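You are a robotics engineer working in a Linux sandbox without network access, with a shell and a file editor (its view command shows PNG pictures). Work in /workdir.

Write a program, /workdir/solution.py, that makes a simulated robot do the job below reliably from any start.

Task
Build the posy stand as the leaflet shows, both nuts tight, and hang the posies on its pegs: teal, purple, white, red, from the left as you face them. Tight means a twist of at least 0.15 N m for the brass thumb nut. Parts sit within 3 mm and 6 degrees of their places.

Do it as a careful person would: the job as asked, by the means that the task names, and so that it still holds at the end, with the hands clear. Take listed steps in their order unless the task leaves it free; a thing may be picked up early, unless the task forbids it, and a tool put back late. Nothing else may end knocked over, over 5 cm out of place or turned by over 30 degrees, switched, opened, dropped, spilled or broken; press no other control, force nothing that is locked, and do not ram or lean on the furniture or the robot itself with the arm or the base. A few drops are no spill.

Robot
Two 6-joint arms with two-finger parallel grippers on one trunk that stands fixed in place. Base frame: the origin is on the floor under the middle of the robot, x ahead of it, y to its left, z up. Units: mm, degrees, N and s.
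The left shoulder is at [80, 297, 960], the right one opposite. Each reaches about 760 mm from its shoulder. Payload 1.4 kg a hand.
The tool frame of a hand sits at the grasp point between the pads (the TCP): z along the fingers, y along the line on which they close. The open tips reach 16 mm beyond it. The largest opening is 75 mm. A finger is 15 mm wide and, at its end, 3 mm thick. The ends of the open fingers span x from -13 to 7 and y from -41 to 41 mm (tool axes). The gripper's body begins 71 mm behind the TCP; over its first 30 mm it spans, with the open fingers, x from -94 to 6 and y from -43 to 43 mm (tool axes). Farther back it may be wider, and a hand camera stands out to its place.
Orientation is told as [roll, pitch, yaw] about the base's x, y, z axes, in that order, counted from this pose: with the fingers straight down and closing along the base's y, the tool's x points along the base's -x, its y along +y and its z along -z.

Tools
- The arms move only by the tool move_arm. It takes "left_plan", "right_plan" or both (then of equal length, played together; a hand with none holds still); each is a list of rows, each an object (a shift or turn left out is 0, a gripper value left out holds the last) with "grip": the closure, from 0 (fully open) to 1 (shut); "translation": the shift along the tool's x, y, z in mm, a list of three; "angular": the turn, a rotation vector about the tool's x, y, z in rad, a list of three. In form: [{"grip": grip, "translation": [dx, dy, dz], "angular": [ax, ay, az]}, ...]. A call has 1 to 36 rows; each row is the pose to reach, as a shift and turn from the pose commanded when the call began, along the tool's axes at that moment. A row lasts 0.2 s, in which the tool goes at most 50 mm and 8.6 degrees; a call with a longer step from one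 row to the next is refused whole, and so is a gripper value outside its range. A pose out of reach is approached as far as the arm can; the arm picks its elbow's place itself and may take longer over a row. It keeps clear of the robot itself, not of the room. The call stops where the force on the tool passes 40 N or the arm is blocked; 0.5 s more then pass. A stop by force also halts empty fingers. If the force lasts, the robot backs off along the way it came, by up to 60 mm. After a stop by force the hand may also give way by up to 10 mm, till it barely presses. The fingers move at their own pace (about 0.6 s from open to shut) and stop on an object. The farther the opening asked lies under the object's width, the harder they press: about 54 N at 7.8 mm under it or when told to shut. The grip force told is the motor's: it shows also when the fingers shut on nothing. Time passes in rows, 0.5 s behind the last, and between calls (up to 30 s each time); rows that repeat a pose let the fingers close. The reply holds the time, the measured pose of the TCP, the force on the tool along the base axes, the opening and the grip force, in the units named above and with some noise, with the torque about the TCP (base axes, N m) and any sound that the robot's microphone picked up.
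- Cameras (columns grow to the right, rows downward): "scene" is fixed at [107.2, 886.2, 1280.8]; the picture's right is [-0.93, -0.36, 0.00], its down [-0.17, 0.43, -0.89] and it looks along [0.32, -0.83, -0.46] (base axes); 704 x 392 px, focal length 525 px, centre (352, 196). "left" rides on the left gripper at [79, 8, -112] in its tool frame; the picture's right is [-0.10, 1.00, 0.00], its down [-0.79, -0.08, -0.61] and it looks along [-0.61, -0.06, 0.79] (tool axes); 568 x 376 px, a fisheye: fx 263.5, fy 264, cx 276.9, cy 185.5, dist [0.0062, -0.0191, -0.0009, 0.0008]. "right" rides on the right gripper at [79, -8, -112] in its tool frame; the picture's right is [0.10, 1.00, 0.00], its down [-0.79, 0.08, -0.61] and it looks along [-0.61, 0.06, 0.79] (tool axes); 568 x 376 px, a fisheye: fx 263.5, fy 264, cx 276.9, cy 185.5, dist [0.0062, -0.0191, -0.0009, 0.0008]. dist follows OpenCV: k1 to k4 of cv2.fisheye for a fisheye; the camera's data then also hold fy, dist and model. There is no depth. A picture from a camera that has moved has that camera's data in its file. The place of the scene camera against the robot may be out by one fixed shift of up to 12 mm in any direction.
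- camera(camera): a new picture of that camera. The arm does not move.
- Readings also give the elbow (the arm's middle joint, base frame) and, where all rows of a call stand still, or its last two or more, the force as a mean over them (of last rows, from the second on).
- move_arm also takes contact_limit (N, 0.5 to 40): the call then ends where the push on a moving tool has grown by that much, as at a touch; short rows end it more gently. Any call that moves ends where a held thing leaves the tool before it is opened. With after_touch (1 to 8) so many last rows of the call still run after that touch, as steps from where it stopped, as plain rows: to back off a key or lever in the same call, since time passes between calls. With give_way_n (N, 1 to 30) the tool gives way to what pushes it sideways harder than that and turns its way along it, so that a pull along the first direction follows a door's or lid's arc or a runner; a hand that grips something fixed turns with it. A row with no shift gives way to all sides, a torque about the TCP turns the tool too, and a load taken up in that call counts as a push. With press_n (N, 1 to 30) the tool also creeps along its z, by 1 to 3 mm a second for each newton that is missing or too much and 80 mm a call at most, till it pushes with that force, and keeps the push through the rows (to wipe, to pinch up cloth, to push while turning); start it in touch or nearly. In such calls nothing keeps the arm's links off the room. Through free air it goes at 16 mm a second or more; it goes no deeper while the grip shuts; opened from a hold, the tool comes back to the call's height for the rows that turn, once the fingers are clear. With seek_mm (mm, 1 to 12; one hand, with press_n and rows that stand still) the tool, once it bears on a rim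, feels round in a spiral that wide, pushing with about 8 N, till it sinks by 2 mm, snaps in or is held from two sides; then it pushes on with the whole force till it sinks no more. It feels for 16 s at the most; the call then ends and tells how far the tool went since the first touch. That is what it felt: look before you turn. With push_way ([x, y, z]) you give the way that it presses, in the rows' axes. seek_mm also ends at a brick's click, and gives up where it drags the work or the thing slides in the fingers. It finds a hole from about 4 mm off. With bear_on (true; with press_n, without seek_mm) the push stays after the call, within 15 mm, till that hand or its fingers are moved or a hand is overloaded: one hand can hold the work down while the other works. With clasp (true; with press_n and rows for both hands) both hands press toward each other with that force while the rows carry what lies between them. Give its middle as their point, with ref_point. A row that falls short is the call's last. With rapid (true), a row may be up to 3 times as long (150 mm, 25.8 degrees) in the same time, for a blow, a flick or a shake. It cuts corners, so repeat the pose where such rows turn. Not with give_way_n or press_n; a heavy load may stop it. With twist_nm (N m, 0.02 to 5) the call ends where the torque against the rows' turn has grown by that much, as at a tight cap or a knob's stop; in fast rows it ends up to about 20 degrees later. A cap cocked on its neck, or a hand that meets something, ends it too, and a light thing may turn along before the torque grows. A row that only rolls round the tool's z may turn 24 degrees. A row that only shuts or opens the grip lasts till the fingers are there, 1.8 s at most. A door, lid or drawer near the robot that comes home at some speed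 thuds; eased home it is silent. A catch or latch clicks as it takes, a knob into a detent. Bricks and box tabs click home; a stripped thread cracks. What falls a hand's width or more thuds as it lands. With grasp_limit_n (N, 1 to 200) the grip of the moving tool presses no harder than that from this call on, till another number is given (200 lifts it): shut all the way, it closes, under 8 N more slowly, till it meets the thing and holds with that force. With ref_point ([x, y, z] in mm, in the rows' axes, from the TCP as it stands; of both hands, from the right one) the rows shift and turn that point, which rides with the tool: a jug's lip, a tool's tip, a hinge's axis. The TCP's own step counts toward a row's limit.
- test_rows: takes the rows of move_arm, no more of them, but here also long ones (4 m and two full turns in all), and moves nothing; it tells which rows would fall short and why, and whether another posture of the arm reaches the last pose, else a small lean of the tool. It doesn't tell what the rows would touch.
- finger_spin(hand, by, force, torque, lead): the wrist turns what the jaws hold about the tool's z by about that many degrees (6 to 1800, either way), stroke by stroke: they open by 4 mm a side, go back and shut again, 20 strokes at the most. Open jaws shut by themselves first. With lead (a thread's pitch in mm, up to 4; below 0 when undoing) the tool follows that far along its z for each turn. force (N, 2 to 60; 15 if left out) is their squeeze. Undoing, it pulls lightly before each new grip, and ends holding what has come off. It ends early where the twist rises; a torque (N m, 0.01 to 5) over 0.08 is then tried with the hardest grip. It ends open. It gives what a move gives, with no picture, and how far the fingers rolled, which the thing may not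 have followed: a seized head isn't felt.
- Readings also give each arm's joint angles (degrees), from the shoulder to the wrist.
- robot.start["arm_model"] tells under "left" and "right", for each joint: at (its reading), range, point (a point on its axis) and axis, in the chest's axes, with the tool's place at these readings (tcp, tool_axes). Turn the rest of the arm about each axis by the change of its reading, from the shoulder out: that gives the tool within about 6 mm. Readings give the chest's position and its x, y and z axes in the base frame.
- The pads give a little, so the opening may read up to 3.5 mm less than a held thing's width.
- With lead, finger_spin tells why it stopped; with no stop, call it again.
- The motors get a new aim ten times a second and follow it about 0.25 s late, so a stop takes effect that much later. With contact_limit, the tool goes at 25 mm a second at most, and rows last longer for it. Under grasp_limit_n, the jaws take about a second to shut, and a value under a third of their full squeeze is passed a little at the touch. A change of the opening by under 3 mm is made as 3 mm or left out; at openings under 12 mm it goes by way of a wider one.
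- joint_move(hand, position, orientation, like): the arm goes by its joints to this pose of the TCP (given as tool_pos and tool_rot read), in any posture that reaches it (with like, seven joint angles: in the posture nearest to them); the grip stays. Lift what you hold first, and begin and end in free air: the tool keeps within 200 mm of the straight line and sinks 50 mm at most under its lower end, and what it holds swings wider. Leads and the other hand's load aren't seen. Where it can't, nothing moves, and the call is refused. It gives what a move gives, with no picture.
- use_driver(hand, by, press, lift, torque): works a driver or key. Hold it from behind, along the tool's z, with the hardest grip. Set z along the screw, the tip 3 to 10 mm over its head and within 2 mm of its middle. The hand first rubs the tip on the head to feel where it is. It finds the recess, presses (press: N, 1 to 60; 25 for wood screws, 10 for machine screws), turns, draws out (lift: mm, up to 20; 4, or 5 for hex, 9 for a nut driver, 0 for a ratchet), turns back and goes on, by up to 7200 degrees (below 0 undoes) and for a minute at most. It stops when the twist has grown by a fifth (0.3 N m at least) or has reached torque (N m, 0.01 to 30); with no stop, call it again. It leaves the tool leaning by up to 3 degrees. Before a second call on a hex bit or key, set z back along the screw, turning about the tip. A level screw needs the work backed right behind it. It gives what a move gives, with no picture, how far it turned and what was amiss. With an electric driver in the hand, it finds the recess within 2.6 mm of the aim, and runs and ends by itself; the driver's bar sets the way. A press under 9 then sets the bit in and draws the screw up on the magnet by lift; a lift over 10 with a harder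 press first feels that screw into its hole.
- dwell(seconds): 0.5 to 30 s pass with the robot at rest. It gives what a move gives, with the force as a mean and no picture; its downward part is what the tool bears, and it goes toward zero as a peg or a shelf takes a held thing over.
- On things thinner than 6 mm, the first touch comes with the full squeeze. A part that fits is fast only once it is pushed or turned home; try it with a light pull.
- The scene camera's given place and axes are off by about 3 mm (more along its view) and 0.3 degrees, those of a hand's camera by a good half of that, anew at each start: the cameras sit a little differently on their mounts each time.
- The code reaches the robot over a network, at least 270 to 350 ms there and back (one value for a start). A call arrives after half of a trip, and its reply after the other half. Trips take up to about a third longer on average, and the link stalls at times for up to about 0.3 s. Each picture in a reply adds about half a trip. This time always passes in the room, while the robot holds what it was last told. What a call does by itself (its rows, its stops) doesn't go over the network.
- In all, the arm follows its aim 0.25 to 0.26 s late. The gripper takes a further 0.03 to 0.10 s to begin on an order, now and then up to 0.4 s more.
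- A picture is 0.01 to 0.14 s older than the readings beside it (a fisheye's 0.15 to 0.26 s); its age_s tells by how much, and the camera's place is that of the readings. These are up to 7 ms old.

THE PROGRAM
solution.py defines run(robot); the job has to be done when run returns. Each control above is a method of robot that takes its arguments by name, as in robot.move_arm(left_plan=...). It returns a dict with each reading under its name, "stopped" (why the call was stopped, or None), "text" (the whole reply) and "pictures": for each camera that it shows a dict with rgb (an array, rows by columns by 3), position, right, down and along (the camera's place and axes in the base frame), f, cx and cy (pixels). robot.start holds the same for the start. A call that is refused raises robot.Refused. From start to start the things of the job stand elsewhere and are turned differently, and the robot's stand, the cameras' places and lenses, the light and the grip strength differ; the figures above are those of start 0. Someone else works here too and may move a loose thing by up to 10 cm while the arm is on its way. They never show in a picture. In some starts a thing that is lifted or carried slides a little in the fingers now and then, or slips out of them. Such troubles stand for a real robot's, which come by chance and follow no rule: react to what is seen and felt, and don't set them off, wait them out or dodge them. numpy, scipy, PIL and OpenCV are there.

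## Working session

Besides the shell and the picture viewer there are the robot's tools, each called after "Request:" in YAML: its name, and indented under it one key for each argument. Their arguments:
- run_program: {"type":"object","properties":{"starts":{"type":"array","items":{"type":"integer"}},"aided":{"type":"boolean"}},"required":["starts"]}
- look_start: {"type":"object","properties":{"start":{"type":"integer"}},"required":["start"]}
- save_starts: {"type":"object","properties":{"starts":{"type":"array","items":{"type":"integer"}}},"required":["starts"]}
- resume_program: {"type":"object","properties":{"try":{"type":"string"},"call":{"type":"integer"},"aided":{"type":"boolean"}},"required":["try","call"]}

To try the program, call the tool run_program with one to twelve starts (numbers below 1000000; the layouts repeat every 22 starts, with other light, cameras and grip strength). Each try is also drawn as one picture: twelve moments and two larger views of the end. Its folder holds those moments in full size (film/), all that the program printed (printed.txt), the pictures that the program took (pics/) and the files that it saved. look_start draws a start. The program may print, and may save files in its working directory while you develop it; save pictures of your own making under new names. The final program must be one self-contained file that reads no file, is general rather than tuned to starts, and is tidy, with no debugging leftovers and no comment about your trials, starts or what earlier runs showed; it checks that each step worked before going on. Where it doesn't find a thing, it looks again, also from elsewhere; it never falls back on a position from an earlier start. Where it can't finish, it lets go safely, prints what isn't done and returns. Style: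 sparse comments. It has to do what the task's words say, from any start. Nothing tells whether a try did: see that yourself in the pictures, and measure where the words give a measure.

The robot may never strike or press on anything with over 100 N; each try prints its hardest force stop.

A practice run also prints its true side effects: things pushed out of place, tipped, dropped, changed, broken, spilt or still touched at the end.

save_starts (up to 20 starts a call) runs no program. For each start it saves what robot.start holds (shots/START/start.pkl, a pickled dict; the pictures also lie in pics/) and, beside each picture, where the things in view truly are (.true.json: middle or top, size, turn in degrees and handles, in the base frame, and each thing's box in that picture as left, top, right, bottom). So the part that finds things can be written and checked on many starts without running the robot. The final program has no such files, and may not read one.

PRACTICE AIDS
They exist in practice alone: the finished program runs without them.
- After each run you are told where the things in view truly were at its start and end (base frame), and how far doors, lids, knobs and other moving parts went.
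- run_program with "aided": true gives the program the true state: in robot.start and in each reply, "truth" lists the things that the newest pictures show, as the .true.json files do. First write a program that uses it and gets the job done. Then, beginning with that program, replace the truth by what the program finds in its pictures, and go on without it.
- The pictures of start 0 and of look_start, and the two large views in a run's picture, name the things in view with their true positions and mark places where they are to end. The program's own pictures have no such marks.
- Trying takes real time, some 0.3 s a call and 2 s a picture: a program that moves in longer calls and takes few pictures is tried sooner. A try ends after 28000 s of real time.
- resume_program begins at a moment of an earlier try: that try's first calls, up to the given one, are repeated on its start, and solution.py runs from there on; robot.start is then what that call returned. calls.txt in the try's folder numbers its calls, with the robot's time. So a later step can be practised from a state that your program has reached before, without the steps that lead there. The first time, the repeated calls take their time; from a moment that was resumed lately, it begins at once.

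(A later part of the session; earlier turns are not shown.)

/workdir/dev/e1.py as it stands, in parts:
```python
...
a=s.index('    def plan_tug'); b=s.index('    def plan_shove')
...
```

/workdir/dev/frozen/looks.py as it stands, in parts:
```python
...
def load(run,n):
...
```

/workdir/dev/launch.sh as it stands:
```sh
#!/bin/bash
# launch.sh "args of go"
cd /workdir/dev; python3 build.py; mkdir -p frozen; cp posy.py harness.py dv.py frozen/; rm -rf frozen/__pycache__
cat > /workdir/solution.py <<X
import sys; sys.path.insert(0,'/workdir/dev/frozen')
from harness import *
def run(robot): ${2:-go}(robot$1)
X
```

Request:
run_program:
  starts: [324,325,326,327,328,329,330,331,332,333,334,335]
  aided: false

```text
start 324: the program ran to its end; ended at 2299 s after 759 calls; force stops 0; side effects: none; picture: runs/064_start324/film.png
truly, at the start (base frame, mm): stand base middle [605.0, 49.0, 753.0], turned -86.0 degrees; square post middle [533.0, 255.0, 751.0], turned -90.0 degrees; square post middle [597.0, 346.0, 751.0], turned -80.0 degrees; peg rail middle [417.0, 49.0, 751.0], turned -97.0 degrees; teal posy middle [552.0, -255.0, 751.0], turned -107.0 degrees; purple posy middle [359.0, -269.0, 751.0], turned -76.0 degrees; white posy middle [356.0, -164.0, 751.0], turned -81.0 degrees; red posy middle [514.0, -167.0, 751.0], turned -90.0 degrees; brass thumb nut middle [329.0, 39.0, 747.0], turned -133.0 degrees; brass thumb nut middle [334.0, -10.0, 747.0], turned 83.0 degrees; red berry cluster middle [572.0, 517.0, 766.0], turned 169.0 degrees
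truly, at the end (base frame, mm): stand base middle [469.0, 60.0, 753.0], turned -91.0 degrees; square post middle [466.0, -75.0, 860.0], turned -94.0 degrees; square post middle [472.0, 195.0, 860.0], turned -94.0 degrees; peg rail middle [453.0, 61.0, 952.0], turned -91.0 degrees; teal posy middle [444.0, 151.0, 894.0], turned -91.0 degrees; purple posy middle [448.0, 91.0, 893.0], turned -91.0 degrees; white posy middle [441.0, 32.0, 894.0], turned -92.0 degrees; red posy middle [440.0, -29.0, 894.0], turned -92.0 degrees; brass thumb nut middle [472.0, 195.0, 970.0], turned 64.0 degrees; brass thumb nut middle [466.0, -75.0, 970.0], turned 108.0 degrees; red berry cluster middle [572.0, 517.0, 766.0], turned 169.0 degrees; cream rose middle [572.0, 593.0, 766.0], turned 132.0 degrees
Setback: the nut slipped out
The stand is built and the posies hang on it.

start 325: the program ran to its end; ended at 2274 s after 784 calls; force stops 0; side effects: none; picture: runs/064_start325/film.png
truly, at the start (base frame, mm): stand base middle [667.0, 61.0, 753.0], turned 86.0 degrees; square post middle [578.0, 270.0, 751.0], turned -86.0 degrees; square post middle [620.0, 362.0, 751.0], turned -98.0 degrees; peg rail middle [540.0, 32.0, 751.0], turned -94.0 degrees; teal posy middle [546.0, -245.0, 751.0], turned -86.0 degrees; purple posy middle [360.0, -237.0, 751.0], turned -87.0 degrees; white posy middle [336.0, -115.0, 751.0], turned -83.0 degrees; red posy middle [564.0, -168.0, 751.0], turned -87.0 degrees; brass thumb nut middle [404.0, 175.0, 747.0], turned -145.0 degrees; brass thumb nut middle [363.0, 31.0, 747.0], turned 77.0 degrees
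truly, at the end (base frame, mm): stand base middle [480.0, 44.0, 753.0], turned -96.0 degrees; square post middle [494.0, 178.0, 861.0], turned 82.0 degrees; square post middle [466.0, -89.0, 861.0], turned 82.0 degrees; peg rail middle [463.0, 46.0, 952.0], turned -96.0 degrees; teal posy middle [464.0, 136.0, 893.0], turned -89.0 degrees; purple posy middle [456.0, 77.0, 894.0], turned -97.0 degrees; white posy middle [454.0, 17.0, 893.0], turned -95.0 degrees; red posy middle [443.0, -42.0, 894.0], turned -95.0 degrees; brass thumb nut middle [494.0, 178.0, 970.0], turned -160.0 degrees; brass thumb nut middle [466.0, -89.0, 970.0], turned 61.0 degrees; red berry cluster middle [572.0, 517.0, 766.0], turned 169.0 degrees; cream rose middle [572.0, 593.0, 766.0], turned 132.0 degrees
Setback: out of the right arm's reach
The stand is built and the posies hang on it.

start 326: the program ran to its end; ended at 2285 s after 781 calls; force stops 0; side effects: none; picture: runs/064_start326/film.png
truly, at the start (base frame, mm): stand base middle [579.0, 115.0, 753.0], turned -111.0 degrees; square post middle [581.0, 317.0, 751.0], turned -90.0 degrees; square post middle [526.0, 370.0, 751.0], turned -94.0 degrees; peg rail middle [398.0, 78.0, 751.0], turned -100.0 degrees; teal posy middle [562.0, -209.0, 751.0], turned -73.0 degrees; purple posy middle [325.0, -199.0, 751.0], turned -104.0 degrees; white posy middle [334.0, -120.0, 751.0], turned -90.0 degrees; red posy middle [538.0, -107.0, 751.0], turned -81.0 degrees; brass thumb nut middle [257.0, 176.0, 747.0], turned -73.0 degrees; brass thumb nut middle [258.0, -19.0, 747.0], turned 124.0 degrees; red berry cluster middle [522.0, 567.0, 766.0], turned 169.0 degrees; teal succulent middle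 [600.0, 567.0, 765.0], turned -117.0 degrees
truly, at the end (base frame, mm): stand base middle [469.0, 93.0, 753.0], turned -84.0 degrees; square post middle [455.0, 227.0, 861.0], turned -86.0 degrees; square post middle [484.0, -41.0, 860.0], turned -86.0 degrees; peg rail middle [453.0, 92.0, 952.0], turned -84.0 degrees; teal posy middle [433.0, 180.0, 894.0], turned -85.0 degrees; purple posy middle [440.0, 121.0, 894.0], turned -85.0 degrees; white posy middle [446.0, 61.0, 894.0], turned -85.0 degrees; red posy middle [466.0, 3.0, 891.0], turned -84.0 degrees; brass thumb nut middle [455.0, 227.0, 970.0], turned -70.0 degrees; brass thumb nut middle [484.0, -41.0, 970.0], turned 45.0 degrees; red berry cluster middle [522.0, 567.0, 766.0], turned 169.0 degrees; cream rose middle [522.0, 643.0, 766.0], turned 132.0 degrees; teal succulent middle [600.0, 567.0, 765.0], turned -117.0 degrees
Setback: the nut isn't where it was
The stand is built and the posies hang on it.

start 327: the program ran to its end; ended at 2452 s after 825 calls; force stops 0; side effects: none; picture: runs/064_start327/film.png
truly, at the start (base frame, mm): stand base middle [584.0, 104.0, 753.0], turned -68.0 degrees; square post middle [559.0, 309.0, 751.0], turned -88.0 degrees; square post middle [532.0, 407.0, 751.0], turned -70.0 degrees; peg rail middle [390.0, 84.0, 751.0], turned -97.0 degrees; teal posy middle [617.0, -196.0, 751.0], turned -97.0 degrees; purple posy middle [383.0, -218.0, 751.0], turned -73.0 degrees; white posy middle [315.0, -125.0, 751.0], turned -95.0 degrees; red posy middle [569.0, -116.0, 751.0], turned -91.0 degrees; brass thumb nut middle [280.0, 180.0, 747.0], turned 57.0 degrees; brass thumb nut middle [239.0, -44.0, 747.0], turned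 54.0 degrees; red berry cluster middle [522.0, 567.0, 766.0], turned 169.0 degrees
truly, at the end (base frame, mm): stand base middle [480.0, 68.0, 753.0], turned -90.0 degrees; square post middle [480.0, 203.0, 860.0], turned 177.0 degrees; square post middle [479.0, -67.0, 860.0], turned 177.0 degrees; peg rail middle [463.0, 69.0, 952.0], turned -90.0 degrees; teal posy middle [459.0, 159.0, 892.0], turned -90.0 degrees; purple posy middle [454.0, 99.0, 893.0], turned -91.0 degrees; white posy middle [453.0, 39.0, 894.0], turned -89.0 degrees; red posy middle [452.0, -21.0, 894.0], turned -89.0 degrees; brass thumb nut middle [480.0, 203.0, 970.0], turned -52.0 degrees; brass thumb nut middle [479.0, -66.0, 970.0], turned -49.0 degrees; red berry cluster middle [522.0, 567.0, 766.0], turned 169.0 degrees; cream rose middle [522.0, 643.0, 766.0], turned 132.0 degrees; teal succulent middle [600.0, 567.0, 765.0], turned -117.0 degrees
Setback: the rail isn't where it was
Setback: the rail isn't where it was
The stand is built and the posies hang on it.

start 328: the program ran to its end; ended at 2079 s after 707 calls; force stops 0; side effects: none; picture: runs/064_start328/film.png
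truly, at the start (base frame, mm): stand base middle [558.0, 1.0, 753.0], turned -94.0 degrees; square post middle [536.0, 207.0, 751.0], turned -83.0 degrees; square post middle [441.0, 315.0, 751.0], turned -116.0 degrees; peg rail middle [385.0, -1.0, 751.0], turned -79.0 degrees; teal posy middle [449.0, -300.0, 751.0], turned -81.0 degrees; purple posy middle [238.0, -306.0, 751.0], turned -102.0 degrees; white posy middle [280.0, -215.0, 751.0], turned -86.0 degrees; red posy middle [464.0, -212.0, 751.0], turned -92.0 degrees; brass thumb nut middle [285.0, -20.0, 747.0], turned 148.0 degrees; brass thumb nut middle [246.0, -117.0, 747.0], turned 9.0 degrees
truly, at the end (base frame, mm): stand base middle [469.0, 76.0, 753.0], turned -84.0 degrees; square post middle [456.0, 210.0, 861.0], turned -87.0 degrees; square post middle [482.0, -58.0, 861.0], turned -87.0 degrees; peg rail middle [451.0, 75.0, 952.0], turned -84.0 degrees; teal posy middle [432.0, 163.0, 894.0], turned -85.0 degrees; purple posy middle [440.0, 104.0, 893.0], turned -85.0 degrees; white posy middle [449.0, 44.0, 893.0], turned -85.0 degrees; red posy middle [451.0, -16.0, 894.0], turned -83.0 degrees; brass thumb nut middle [456.0, 210.0, 970.0], turned 163.0 degrees; brass thumb nut middle [482.0, -58.0, 970.0], turned -113.0 degrees; red berry cluster middle [472.0, 467.0, 766.0], turned 169.0 degrees; cream rose middle [472.0, 543.0, 766.0], turned 132.0 degrees; teal succulent middle [550.0, 467.0, 765.0], turned -117.0 degrees; cream rose middle [550.0, 543.0, 766.0], turned -154.0 degrees; drilled board middle [550.0, 505.0, 749.0], turned -90.0 degrees
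The stand is built and the posies hang on it.

start 329: the program ran to its end; ended at 2227 s after 710 calls; force stops 0; side effects: none; picture: runs/064_start329/film.png
truly, at the start (base frame, mm): stand base middle [591.0, 84.0, 753.0], turned -55.0 degrees; square post middle [588.0, 310.0, 751.0], turned -92.0 degrees; square post middle [460.0, 379.0, 751.0], turned -104.0 degrees; peg rail middle [387.0, 172.0, 751.0], turned -94.0 degrees; teal posy middle [573.0, -204.0, 751.0], turned -101.0 degrees; purple posy middle [369.0, -205.0, 751.0], turned -73.0 degrees; white posy middle [309.0, -53.0, 751.0], turned -71.0 degrees; red posy middle [504.0, -120.0, 751.0], turned -90.0 degrees; brass thumb nut middle [241.0, 195.0, 747.0], turned 68.0 degrees; brass thumb nut middle [277.0, 77.0, 747.0], turned -71.0 degrees
truly, at the end (base frame, mm): stand base middle [466.0, 65.0, 753.0], turned -91.0 degrees; square post middle [469.0, 199.0, 861.0], turned 178.0 degrees; square post middle [464.0, -70.0, 861.0], turned 176.0 degrees; peg rail middle [450.0, 64.0, 952.0], turned -91.0 degrees; teal posy middle [573.0, -204.0, 751.0], turned -101.0 degrees; purple posy middle [369.0, -205.0, 751.0], turned -73.0 degrees; white posy middle [308.0, -59.0, 751.0], turned -64.0 degrees; red posy middle [589.0, -89.0, 751.0], turned 176.0 degrees; brass thumb nut middle [264.0, -42.0, 747.0], turned 136.0 degrees; brass thumb nut middle [464.0, -70.0, 970.0], turned 178.0 degrees; red berry cluster middle [522.0, 567.0, 766.0], turned 169.0 degrees; cream rose middle [522.0, 643.0, 766.0], turned 132.0 degrees; teal succulent middle [600.0, 567.0, 765.0], turned -117.0 degrees
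Setback: the post isn't where it was
Setback: the nut slipped out
Setback: the nut slipped out
Setback: the nut slipped out
Stopped: can't find the nut. Not done: the teal isn't on the stand; the purple isn't on the stand; the white isn't on the stand; the red isn't on the stand; the nut isn't on the stand; a nut isn't tight.

start 330: the program ran to its end; ended at 2606 s after 841 calls; force stops 0; side effects: none; picture: runs/064_start330/film.png
truly, at the start (base frame, mm): stand base middle [591.0, 94.0, 753.0], turned -112.0 degrees; square post middle [564.0, 312.0, 751.0], turned -92.0 degrees; square post middle [567.0, 411.0, 751.0], turned -85.0 degrees; peg rail middle [374.0, 285.0, 751.0], turned 84.0 degrees; teal posy middle [512.0, -221.0, 751.0], turned -103.0 degrees; purple posy middle [355.0, -191.0, 751.0], turned -90.0 degrees; white posy middle [301.0, -83.0, 751.0], turned -87.0 degrees; red posy middle [593.0, -115.0, 751.0], turned -93.0 degrees; brass thumb nut middle [248.0, 217.0, 747.0], turned 11.0 degrees; brass thumb nut middle [333.0, 9.0, 747.0], turned -55.0 degrees; red berry cluster middle [522.0, 567.0, 766.0], turned 169.0 degrees
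truly, at the end (base frame, mm): stand base middle [462.0, 59.0, 753.0], turned -89.0 degrees; square post middle [460.0, 194.0, 861.0], turned -92.0 degrees; square post middle [463.0, -75.0, 861.0], turned -92.0 degrees; peg rail middle [444.0, 59.0, 952.0], turned -89.0 degrees; teal posy middle [433.0, 149.0, 894.0], turned -91.0 degrees; purple posy middle [433.0, 89.0, 894.0], turned -89.0 degrees; white posy middle [434.0, 29.0, 894.0], turned -90.0 degrees; red posy middle [442.0, -31.0, 892.0], turned -88.0 degrees; brass thumb nut middle [460.0, 194.0, 970.0], turned 63.0 degrees; brass thumb nut middle [463.0, -75.0, 970.0], turned -130.0 degrees; red berry cluster middle [522.0, 567.0, 766.0], turned 169.0 degrees; cream rose middle [522.0, 643.0, 766.0], turned 132.0 degrees; teal succulent middle [600.0, 567.0, 765.0], turned -117.0 degrees
Setback: the post isn't where it was
Setback: the post slipped out
Setback: the nut slipped out
Setback: the purple slipped out
The stand is built and the posies hang on it.

start 331: the program ran to its end; ended at 2122 s after 703 calls; force stops 0; side effects: none; picture: runs/064_start331/film.png
truly, at the start (base frame, mm): stand base middle [490.0, -48.0, 753.0], turned -78.0 degrees; square post middle [444.0, 153.0, 751.0], turned -86.0 degrees; square post middle [541.0, 263.0, 751.0], turned -70.0 degrees; peg rail middle [315.0, -35.0, 751.0], turned -88.0 degrees; teal posy middle [469.0, -340.0, 751.0], turned -86.0 degrees; purple posy middle [292.0, -374.0, 751.0], turned -100.0 degrees; white posy middle [288.0, -268.0, 751.0], turned -86.0 degrees; red posy middle [508.0, -263.0, 751.0], turned -83.0 degrees; brass thumb nut middle [252.0, -126.0, 747.0], turned -176.0 degrees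; brass thumb nut middle [184.0, -80.0, 747.0], turned -174.0 degrees
truly, at the end (base frame, mm): stand base middle [448.0, 30.0, 753.0], turned -90.0 degrees; square post middle [448.0, -105.0, 860.0], turned 178.0 degrees; square post middle [447.0, 165.0, 860.0], turned 177.0 degrees; peg rail middle [431.0, 31.0, 952.0], turned -90.0 degrees; teal posy middle [421.0, 121.0, 894.0], turned -89.0 degrees; purple posy middle [424.0, 61.0, 893.0], turned -88.0 degrees; white posy middle [426.0, 1.0, 893.0], turned -87.0 degrees; red posy middle [420.0, -59.0, 894.0], turned -90.0 degrees; brass thumb nut middle [448.0, -105.0, 970.0], turned 92.0 degrees; brass thumb nut middle [447.0, 165.0, 970.0], turned -1.0 degrees; red berry cluster middle [472.0, 417.0, 766.0], turned 169.0 degrees; cream rose middle [472.0, 493.0, 766.0], turned 132.0 degrees; teal succulent middle [550.0, 417.0, 765.0], turned -117.0 degrees; cream rose middle [550.0, 493.0, 766.0], turned -154.0 degrees; drilled board middle [550.0, 455.0, 749.0], turned -90.0 degrees; pine cone middle [628.0, 493.0, 770.0], turned -80.0 degrees
The stand is built and the posies hang on it.

start 332: the program ran to its end; ended at 2230 s after 738 calls; force stops 0; side effects: none; picture: runs/064_start332/film.png
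truly, at the start (base frame, mm): stand base middle [617.0, -41.0, 753.0], turned 89.0 degrees; square post middle [566.0, 149.0, 751.0], turned -91.0 degrees; square post middle [620.0, 217.0, 751.0], turned -96.0 degrees; peg rail middle [367.0, -12.0, 751.0], turned -97.0 degrees; teal posy middle [538.0, -347.0, 751.0], turned -93.0 degrees; purple posy middle [302.0, -350.0, 751.0], turned -94.0 degrees; white posy middle [301.0, -245.0, 751.0], turned -111.0 degrees; red posy middle [478.0, -249.0, 751.0], turned -99.0 degrees; brass thumb nut middle [262.0, 7.0, 747.0], turned 135.0 degrees; brass thumb nut middle [284.0, -86.0, 747.0], turned 88.0 degrees; red berry cluster middle [522.0, 417.0, 766.0], turned 169.0 degrees
truly, at the end (base frame, mm): stand base middle [471.0, 59.0, 753.0], turned -83.0 degrees; square post middle [454.0, 193.0, 860.0], turned 95.0 degrees; square post middle [488.0, -74.0, 860.0], turned 95.0 degrees; peg rail middle [453.0, 57.0, 952.0], turned -83.0 degrees; teal posy middle [435.0, 146.0, 893.0], turned -82.0 degrees; purple posy middle [441.0, 86.0, 894.0], turned -83.0 degrees; white posy middle [447.0, 27.0, 894.0], turned -84.0 degrees; red posy middle [459.0, -33.0, 893.0], turned -84.0 degrees; brass thumb nut middle [454.0, 193.0, 970.0], turned -157.0 degrees; brass thumb nut middle [488.0, -74.0, 970.0], turned -41.0 degrees; drilled board middle [600.0, 455.0, 749.0], turned -90.0 degrees
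The stand is built and the posies hang on it.

start 333: the program ran to its end; ended at 2223 s after 727 calls; force stops 0; side effects: none; picture: runs/064_start333/film.png
truly, at the start (base frame, mm): stand base middle [579.0, 31.0, 753.0], turned -91.0 degrees; square post middle [650.0, 271.0, 751.0], turned -91.0 degrees; square post middle [498.0, 315.0, 751.0], turned -91.0 degrees; peg rail middle [477.0, 76.0, 751.0], turned -91.0 degrees; teal posy middle [544.0, -246.0, 751.0], turned -95.0 degrees; purple posy middle [375.0, -269.0, 751.0], turned -95.0 degrees; white posy middle [344.0, -112.0, 751.0], turned -94.0 degrees; red posy middle [554.0, -170.0, 751.0], turned -90.0 degrees; brass thumb nut middle [372.0, -39.0, 747.0], turned -100.0 degrees; brass thumb nut middle [315.0, -22.0, 747.0], turned 75.0 degrees
truly, at the end (base frame, mm): stand base middle [466.0, 62.0, 753.0], turned -89.0 degrees; square post middle [464.0, 197.0, 861.0], turned -92.0 degrees; square post middle [467.0, -72.0, 861.0], turned -92.0 degrees; peg rail middle [448.0, 63.0, 952.0], turned -89.0 degrees; teal posy middle [441.0, 153.0, 893.0], turned -87.0 degrees; purple posy middle [437.0, 93.0, 894.0], turned -88.0 degrees; white posy middle [440.0, 33.0, 893.0], turned -86.0 degrees; red posy middle [444.0, -27.0, 893.0], turned -90.0 degrees; brass thumb nut middle [467.0, -72.0, 970.0], turned -101.0 degrees; brass thumb nut middle [464.0, 197.0, 970.0], turned 92.0 degrees; red berry cluster middle [572.0, 517.0, 766.0], turned 169.0 degrees
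The stand is built and the posies hang on it.

start 334: the program ran to its end; ended at 2161 s after 744 calls; force stops 0; side effects: none; picture: runs/064_start334/film.png
truly, at the start (base frame, mm): stand base middle [557.0, -4.0, 753.0], turned -80.0 degrees; square post middle [498.0, 206.0, 751.0], turned -94.0 degrees; square post middle [545.0, 306.0, 751.0], turned -97.0 degrees; peg rail middle [407.0, 8.0, 751.0], turned -88.0 degrees; teal posy middle [504.0, -319.0, 751.0], turned -97.0 degrees; purple posy middle [300.0, -302.0, 751.0], turned -90.0 degrees; white posy middle [284.0, -224.0, 751.0], turned -86.0 degrees; red posy middle [559.0, -227.0, 751.0], turned -76.0 degrees; brass thumb nut middle [312.0, -12.0, 747.0], turned -15.0 degrees; brass thumb nut middle [242.0, -68.0, 747.0], turned -104.0 degrees
truly, at the end (base frame, mm): stand base middle [444.0, 49.0, 753.0], turned -86.0 degrees; square post middle [453.0, -85.0, 861.0], turned -89.0 degrees; square post middle [435.0, 183.0, 861.0], turned -178.0 degrees; peg rail middle [426.0, 48.0, 952.0], turned -86.0 degrees; teal posy middle [409.0, 137.0, 894.0], turned -86.0 degrees; purple posy middle [416.0, 77.0, 893.0], turned -85.0 degrees; white posy middle [421.0, 17.0, 893.0], turned -84.0 degrees; red posy middle [427.0, -43.0, 893.0], turned -87.0 degrees; brass thumb nut middle [434.0, 183.0, 970.0], turned -82.0 degrees; brass thumb nut middle [453.0, -85.0, 970.0], turned 171.0 degrees; red berry cluster middle [522.0, 467.0, 766.0], turned 169.0 degrees; cream rose middle [522.0, 543.0, 766.0], turned 132.0 degrees; teal succulent middle [600.0, 467.0, 765.0], turned -117.0 degrees; cream rose middle [600.0, 543.0, 766.0], turned -154.0 degrees
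The stand is built and the posies hang on it.

start 335: the program ran to its end; ended at 2058 s after 700 calls; force stops 0; side effects: none; picture: runs/064_start335/film.png
truly, at the start (base frame, mm): stand base middle [463.0, -5.0, 753.0], turned -85.0 degrees; square post middle [546.0, 209.0, 751.0], turned -92.0 degrees; square post middle [412.0, 290.0, 751.0], turned -85.0 degrees; peg rail middle [319.0, 58.0, 751.0], turned -100.0 degrees; teal posy middle [454.0, -310.0, 751.0], turned -102.0 degrees; purple posy middle [235.0, -329.0, 751.0], turned -82.0 degrees; white posy middle [276.0, -236.0, 751.0], turned -75.0 degrees; red posy middle [454.0, -220.0, 751.0], turned -90.0 degrees; brass thumb nut middle [227.0, 91.0, 747.0], turned -163.0 degrees; brass thumb nut middle [301.0, -138.0, 747.0], turned -38.0 degrees; posy stand leaflet middle [658.0, -71.0, 873.0], turned -88.0 degrees; red berry cluster middle [472.0, 467.0, 766.0], turned 169.0 degrees
truly, at the end (base frame, mm): stand base middle [462.0, -5.0, 753.0], turned -86.0 degrees; square post middle [452.0, 130.0, 860.0], turned -178.0 degrees; square post middle [473.0, -139.0, 860.0], turned -88.0 degrees; peg rail middle [446.0, -5.0, 952.0], turned -86.0 degrees; teal posy middle [436.0, 84.0, 892.0], turned -84.0 degrees; purple posy middle [433.0, 24.0, 894.0], turned -87.0 degrees; white posy middle [438.0, -36.0, 894.0], turned -86.0 degrees; red posy middle [455.0, -95.0, 891.0], turned -79.0 degrees; brass thumb nut middle [473.0, -139.0, 970.0], turned -93.0 degrees; red berry cluster middle [472.0, 467.0, 766.0], turned 169.0 degrees; cream rose middle [472.0, 543.0, 766.0], turned 132.0 degrees; drilled board middle [550.0, 505.0, 749.0], turned -90.0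 degrees
Setback: the teal isn't where it was
The stand is built and the posies hang on it.
```

View /workdir/runs/064_start329/film.png

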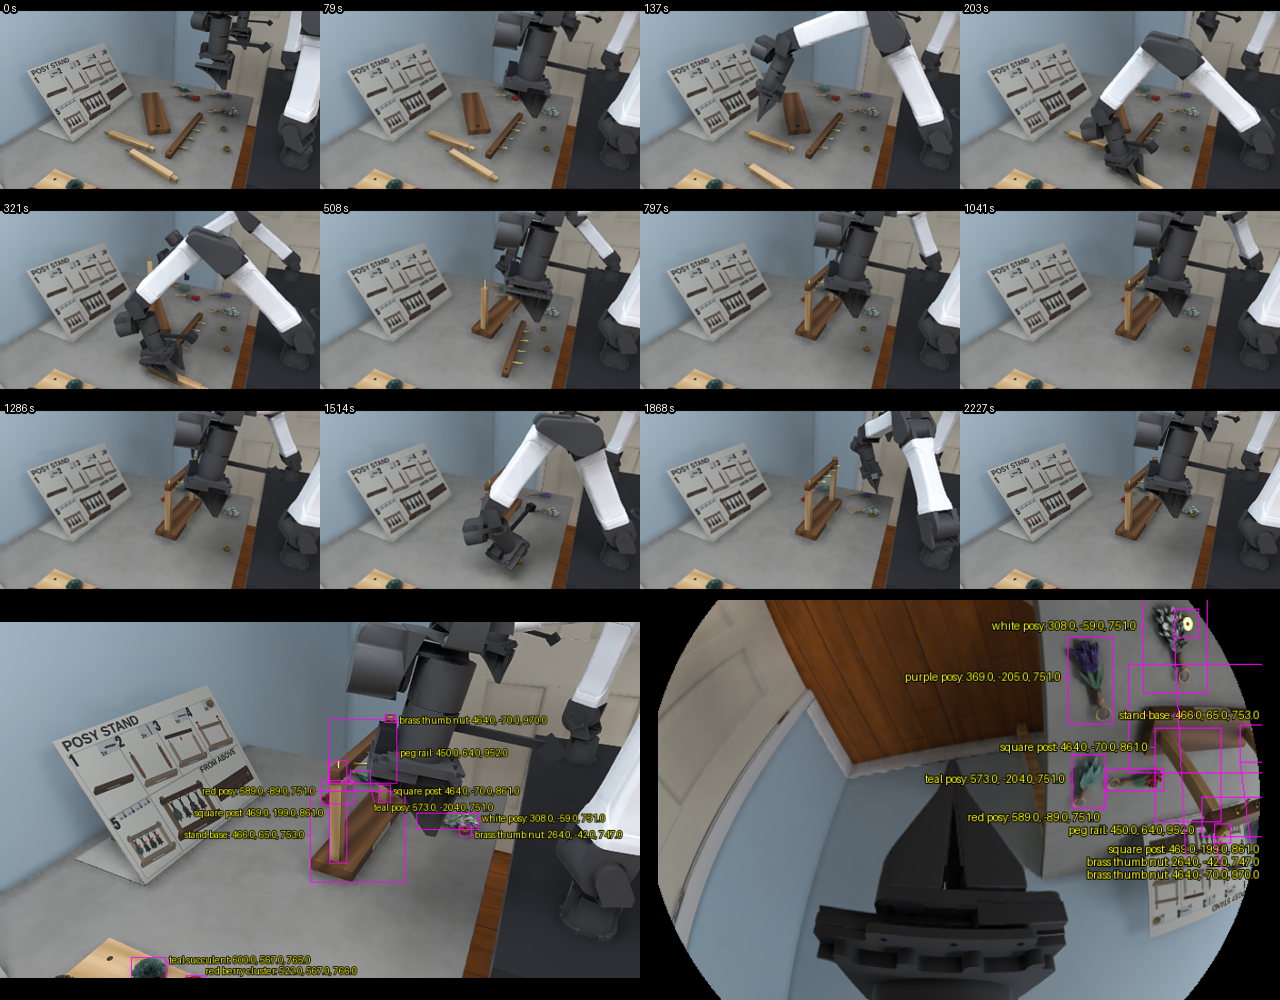

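View /workdir/runs/064_start335/film.png

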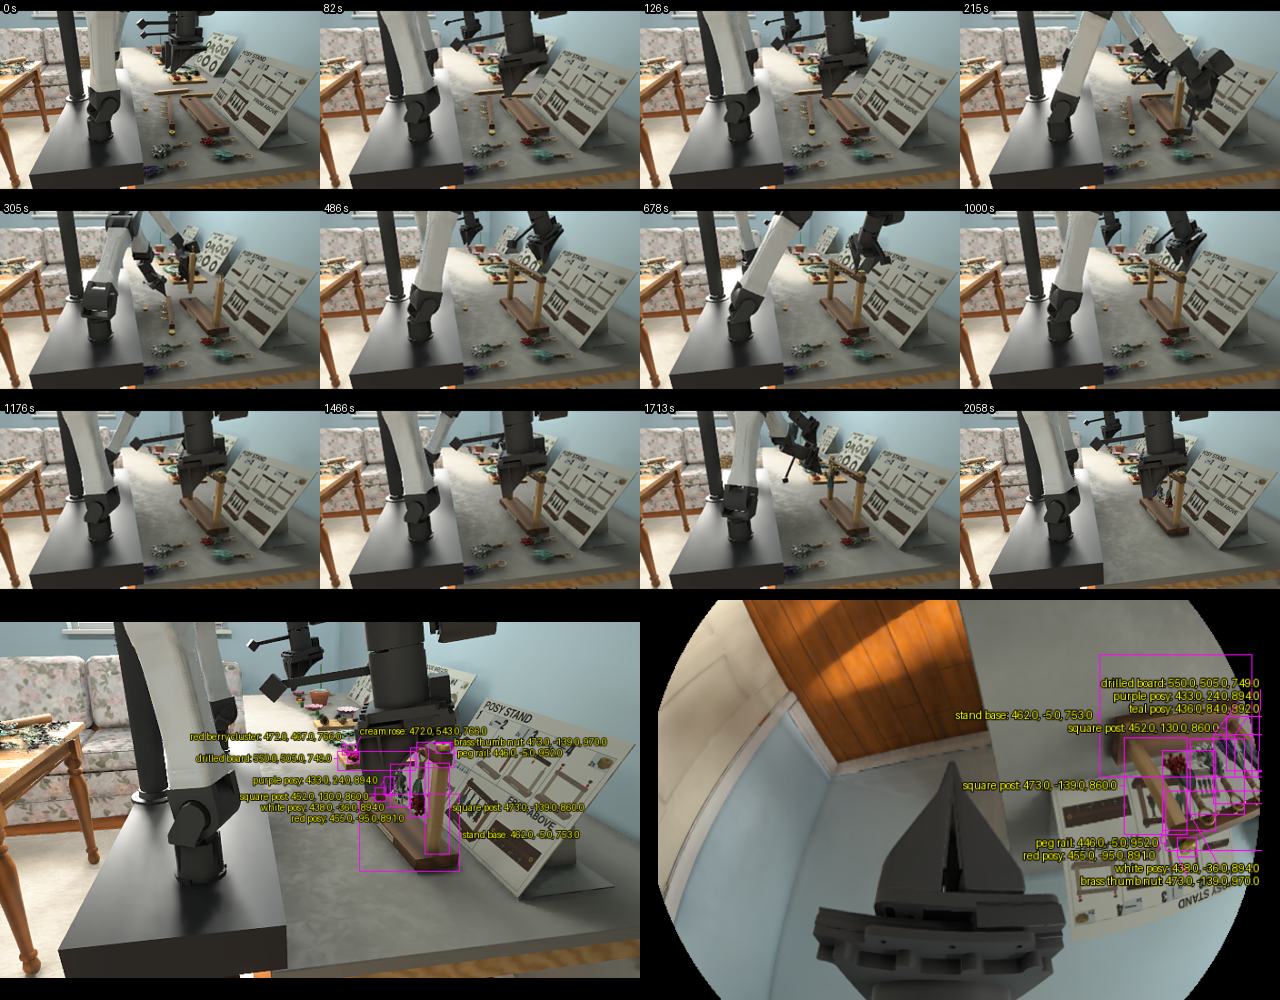

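```bash
cd /workdir/runs/064_start329; ls; ls pics | wc -l; ls pics | tail -130 | grep png | tr '\n' ' '; grep -c . calls.txt; sed -n '1,5p' calls.txt; cat printed.txt
```

```text
calls.txt
film
film.png
pics
printed.txt
solution.py
320
452_right.png 502_right.png 506_left.png 517_left.png 521_left.png 524_left.png 527_left.png 531_left.png 541_left.png 545_left.png 548_left.png 551_left.png 555_left.png 564_left.png 572_left.png 575_left.png 580_right.png 591_right.png 601_left.png 604_left.png 607_left.png 611_left.png 620_left.png 623_left.png 627_right.png 631_left.png 634_left.png 637_left.png 641_left.png 644_left.png 647_left.png 651_right.png 655_left.png 658_left.png 661_left.png 665_left.png 669_left.png 672_left.png 675_left.png 680_right.png 683_right.png 687_left.png 691_right.png 696_left.png 699_left.png 703_left.png 706_left.png 710_right.png 714_right.png 718_left.png 722_right.png 725_right.png 729_right.png 732_right.png 736_left.png 740_right.png 744_right.png 748_left.png 752_right.png 756_left.png 759_left.png 764_left.png 767_left.png 771_right.png 774_right.png 710
1 3.8 s move_arm
2 5.7 s move_arm
3 6.2 s camera
4 9.1 s move_arm
5 10.8 s move_arm
Setback: the post isn't where it was
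Setback: the nut slipped out
Setback: the nut slipped out
Setback: the nut slipped out
Stopped: can't find the nut. Not done: the teal isn't on the stand; the purple isn't on the stand; the white isn't on the stand; the red isn't on the stand; the nut isn't on the stand; a nut isn't tight.
```

```bash
cd /workdir/runs/064_start329; python3 - <<'X'
import cv2,glob,numpy as np,json
fs=sorted(glob.glob('pics/*.png'))[-40:]
print(json.load(open(fs[-1][:-4]+'.json')))
out=[]
for f in fs:
    j=json.load(open(f[:-4]+'.json')); im=cv2.imread(f)
    R=np.array([j['right'],j['down'],j['along']]); p=R@(np.array([264,-42,750.])-j['position'])
    r=np.hypot(*p[:2]); a=np.arctan2(r,p[2]); u=(p[:2]/r*a*j['f']+[j['cx'],j['cy']]).astype(int)
    if 20<u[0]<548 and 10<u[1]<366:
        im=cv2.copyMakeBorder(im,70,70,70,70,cv2.BORDER_CONSTANT)[u[1]:u[1]+140,u[0]:u[0]+140]
        im=cv2.resize(im,None,fx=2.2,fy=2.2,interpolation=cv2.INTER_CUBIC); cv2.putText(im,f[5:-4]+' %d'%np.linalg.norm(p),(2,14),0,.5,(0,255,255),1); out.append(im)
while len(out)%5: out.append(0*out[0])
cv2.imwrite('/workdir/view/a.png',np.vstack([np.hstack(out[i:i+5]) for i in range(0,min(len(out),20),5)])); print(len(out))
X
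```

```text
{'position': [179.4, -13.0, 984.0], 'right': [0.072, 0.9781, -0.1955], 'down': [0.7372, 0.0799, 0.6709], 'along': [0.6718, -0.1925, -0.7153], 'f': 263.5, 'cx': 276.9, 'cy': 185.5, 'fy': 264.0, 'dist': [0.0062, -0.0191, -0.0009, 0.0008], 'model': 'fisheye', 'age_s': 0.218}
25
```

View /workdir/view/a.png

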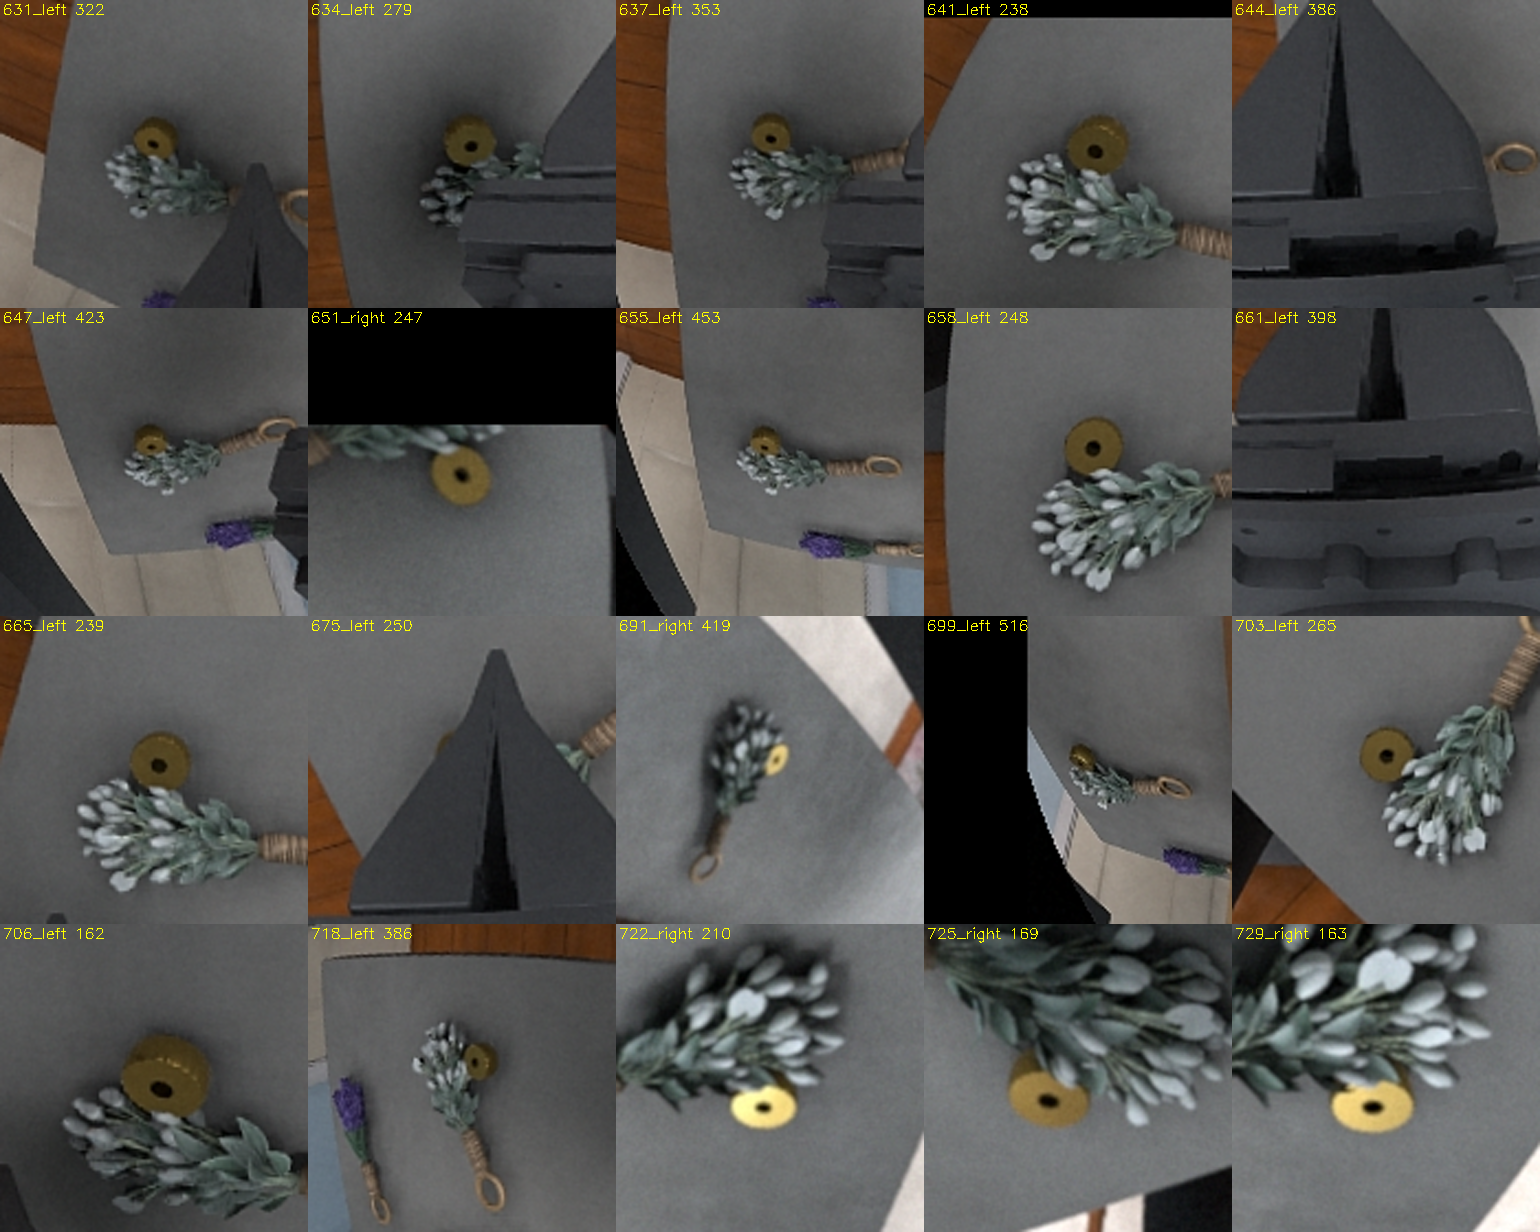

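```bash
cd /workdir/dev; cp /workdir/solution.py final_064.py; ./launch.sh; cat /workdir/solution.py
```

```text
import sys; sys.path.insert(0,'/workdir/dev/frozen')
from harness import *
def run(robot): go(robot)
```

Request:
run_program:
  starts: [329]
  aided: true

```text
start 329: the program ran to its end; ended at 2326 s after 766 calls; force stops 0; side effects: none; picture: runs/065_start329/film.png
truly, at the start (base frame, mm): stand base middle [591.0, 84.0, 753.0], turned -55.0 degrees; square post middle [588.0, 310.0, 751.0], turned -92.0 degrees; square post middle [460.0, 379.0, 751.0], turned -104.0 degrees; peg rail middle [387.0, 172.0, 751.0], turned -94.0 degrees; teal posy middle [573.0, -204.0, 751.0], turned -101.0 degrees; purple posy middle [369.0, -205.0, 751.0], turned -73.0 degrees; white posy middle [309.0, -53.0, 751.0], turned -71.0 degrees; red posy middle [504.0, -120.0, 751.0], turned -90.0 degrees; brass thumb nut middle [241.0, 195.0, 747.0], turned 68.0 degrees; brass thumb nut middle [277.0, 77.0, 747.0], turned -71.0 degrees
truly, at the end (base frame, mm): stand base middle [464.0, 80.0, 753.0], turned -77.0 degrees; square post middle [434.0, 212.0, 860.0], turned -170.0 degrees; square post middle [493.0, -51.0, 860.0], turned -170.0 degrees; peg rail middle [447.0, 76.0, 952.0], turned -77.0 degrees; teal posy middle [415.0, 161.0, 894.0], turned -70.0 degrees; purple posy middle [431.0, 103.0, 894.0], turned -78.0 degrees; white posy middle [444.0, 44.0, 894.0], turned -78.0 degrees; red posy middle [459.0, -14.0, 893.0], turned -77.0 degrees; brass thumb nut middle [434.0, 212.0, 970.0], turned 44.0 degrees; brass thumb nut middle [493.0, -51.0, 970.0], turned -135.0 degrees; red berry cluster middle [522.0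, 567.0, 766.0], turned 169.0 degrees; cream rose middle [522.0, 643.0, 766.0], turned 132.0 degrees
[44 142] SETBACK in pick : the post slipped out
[423 1234] SETBACK in start_nut : the nut slipped out
[765 2318] DONE
[766 2326] END cpu 134
```

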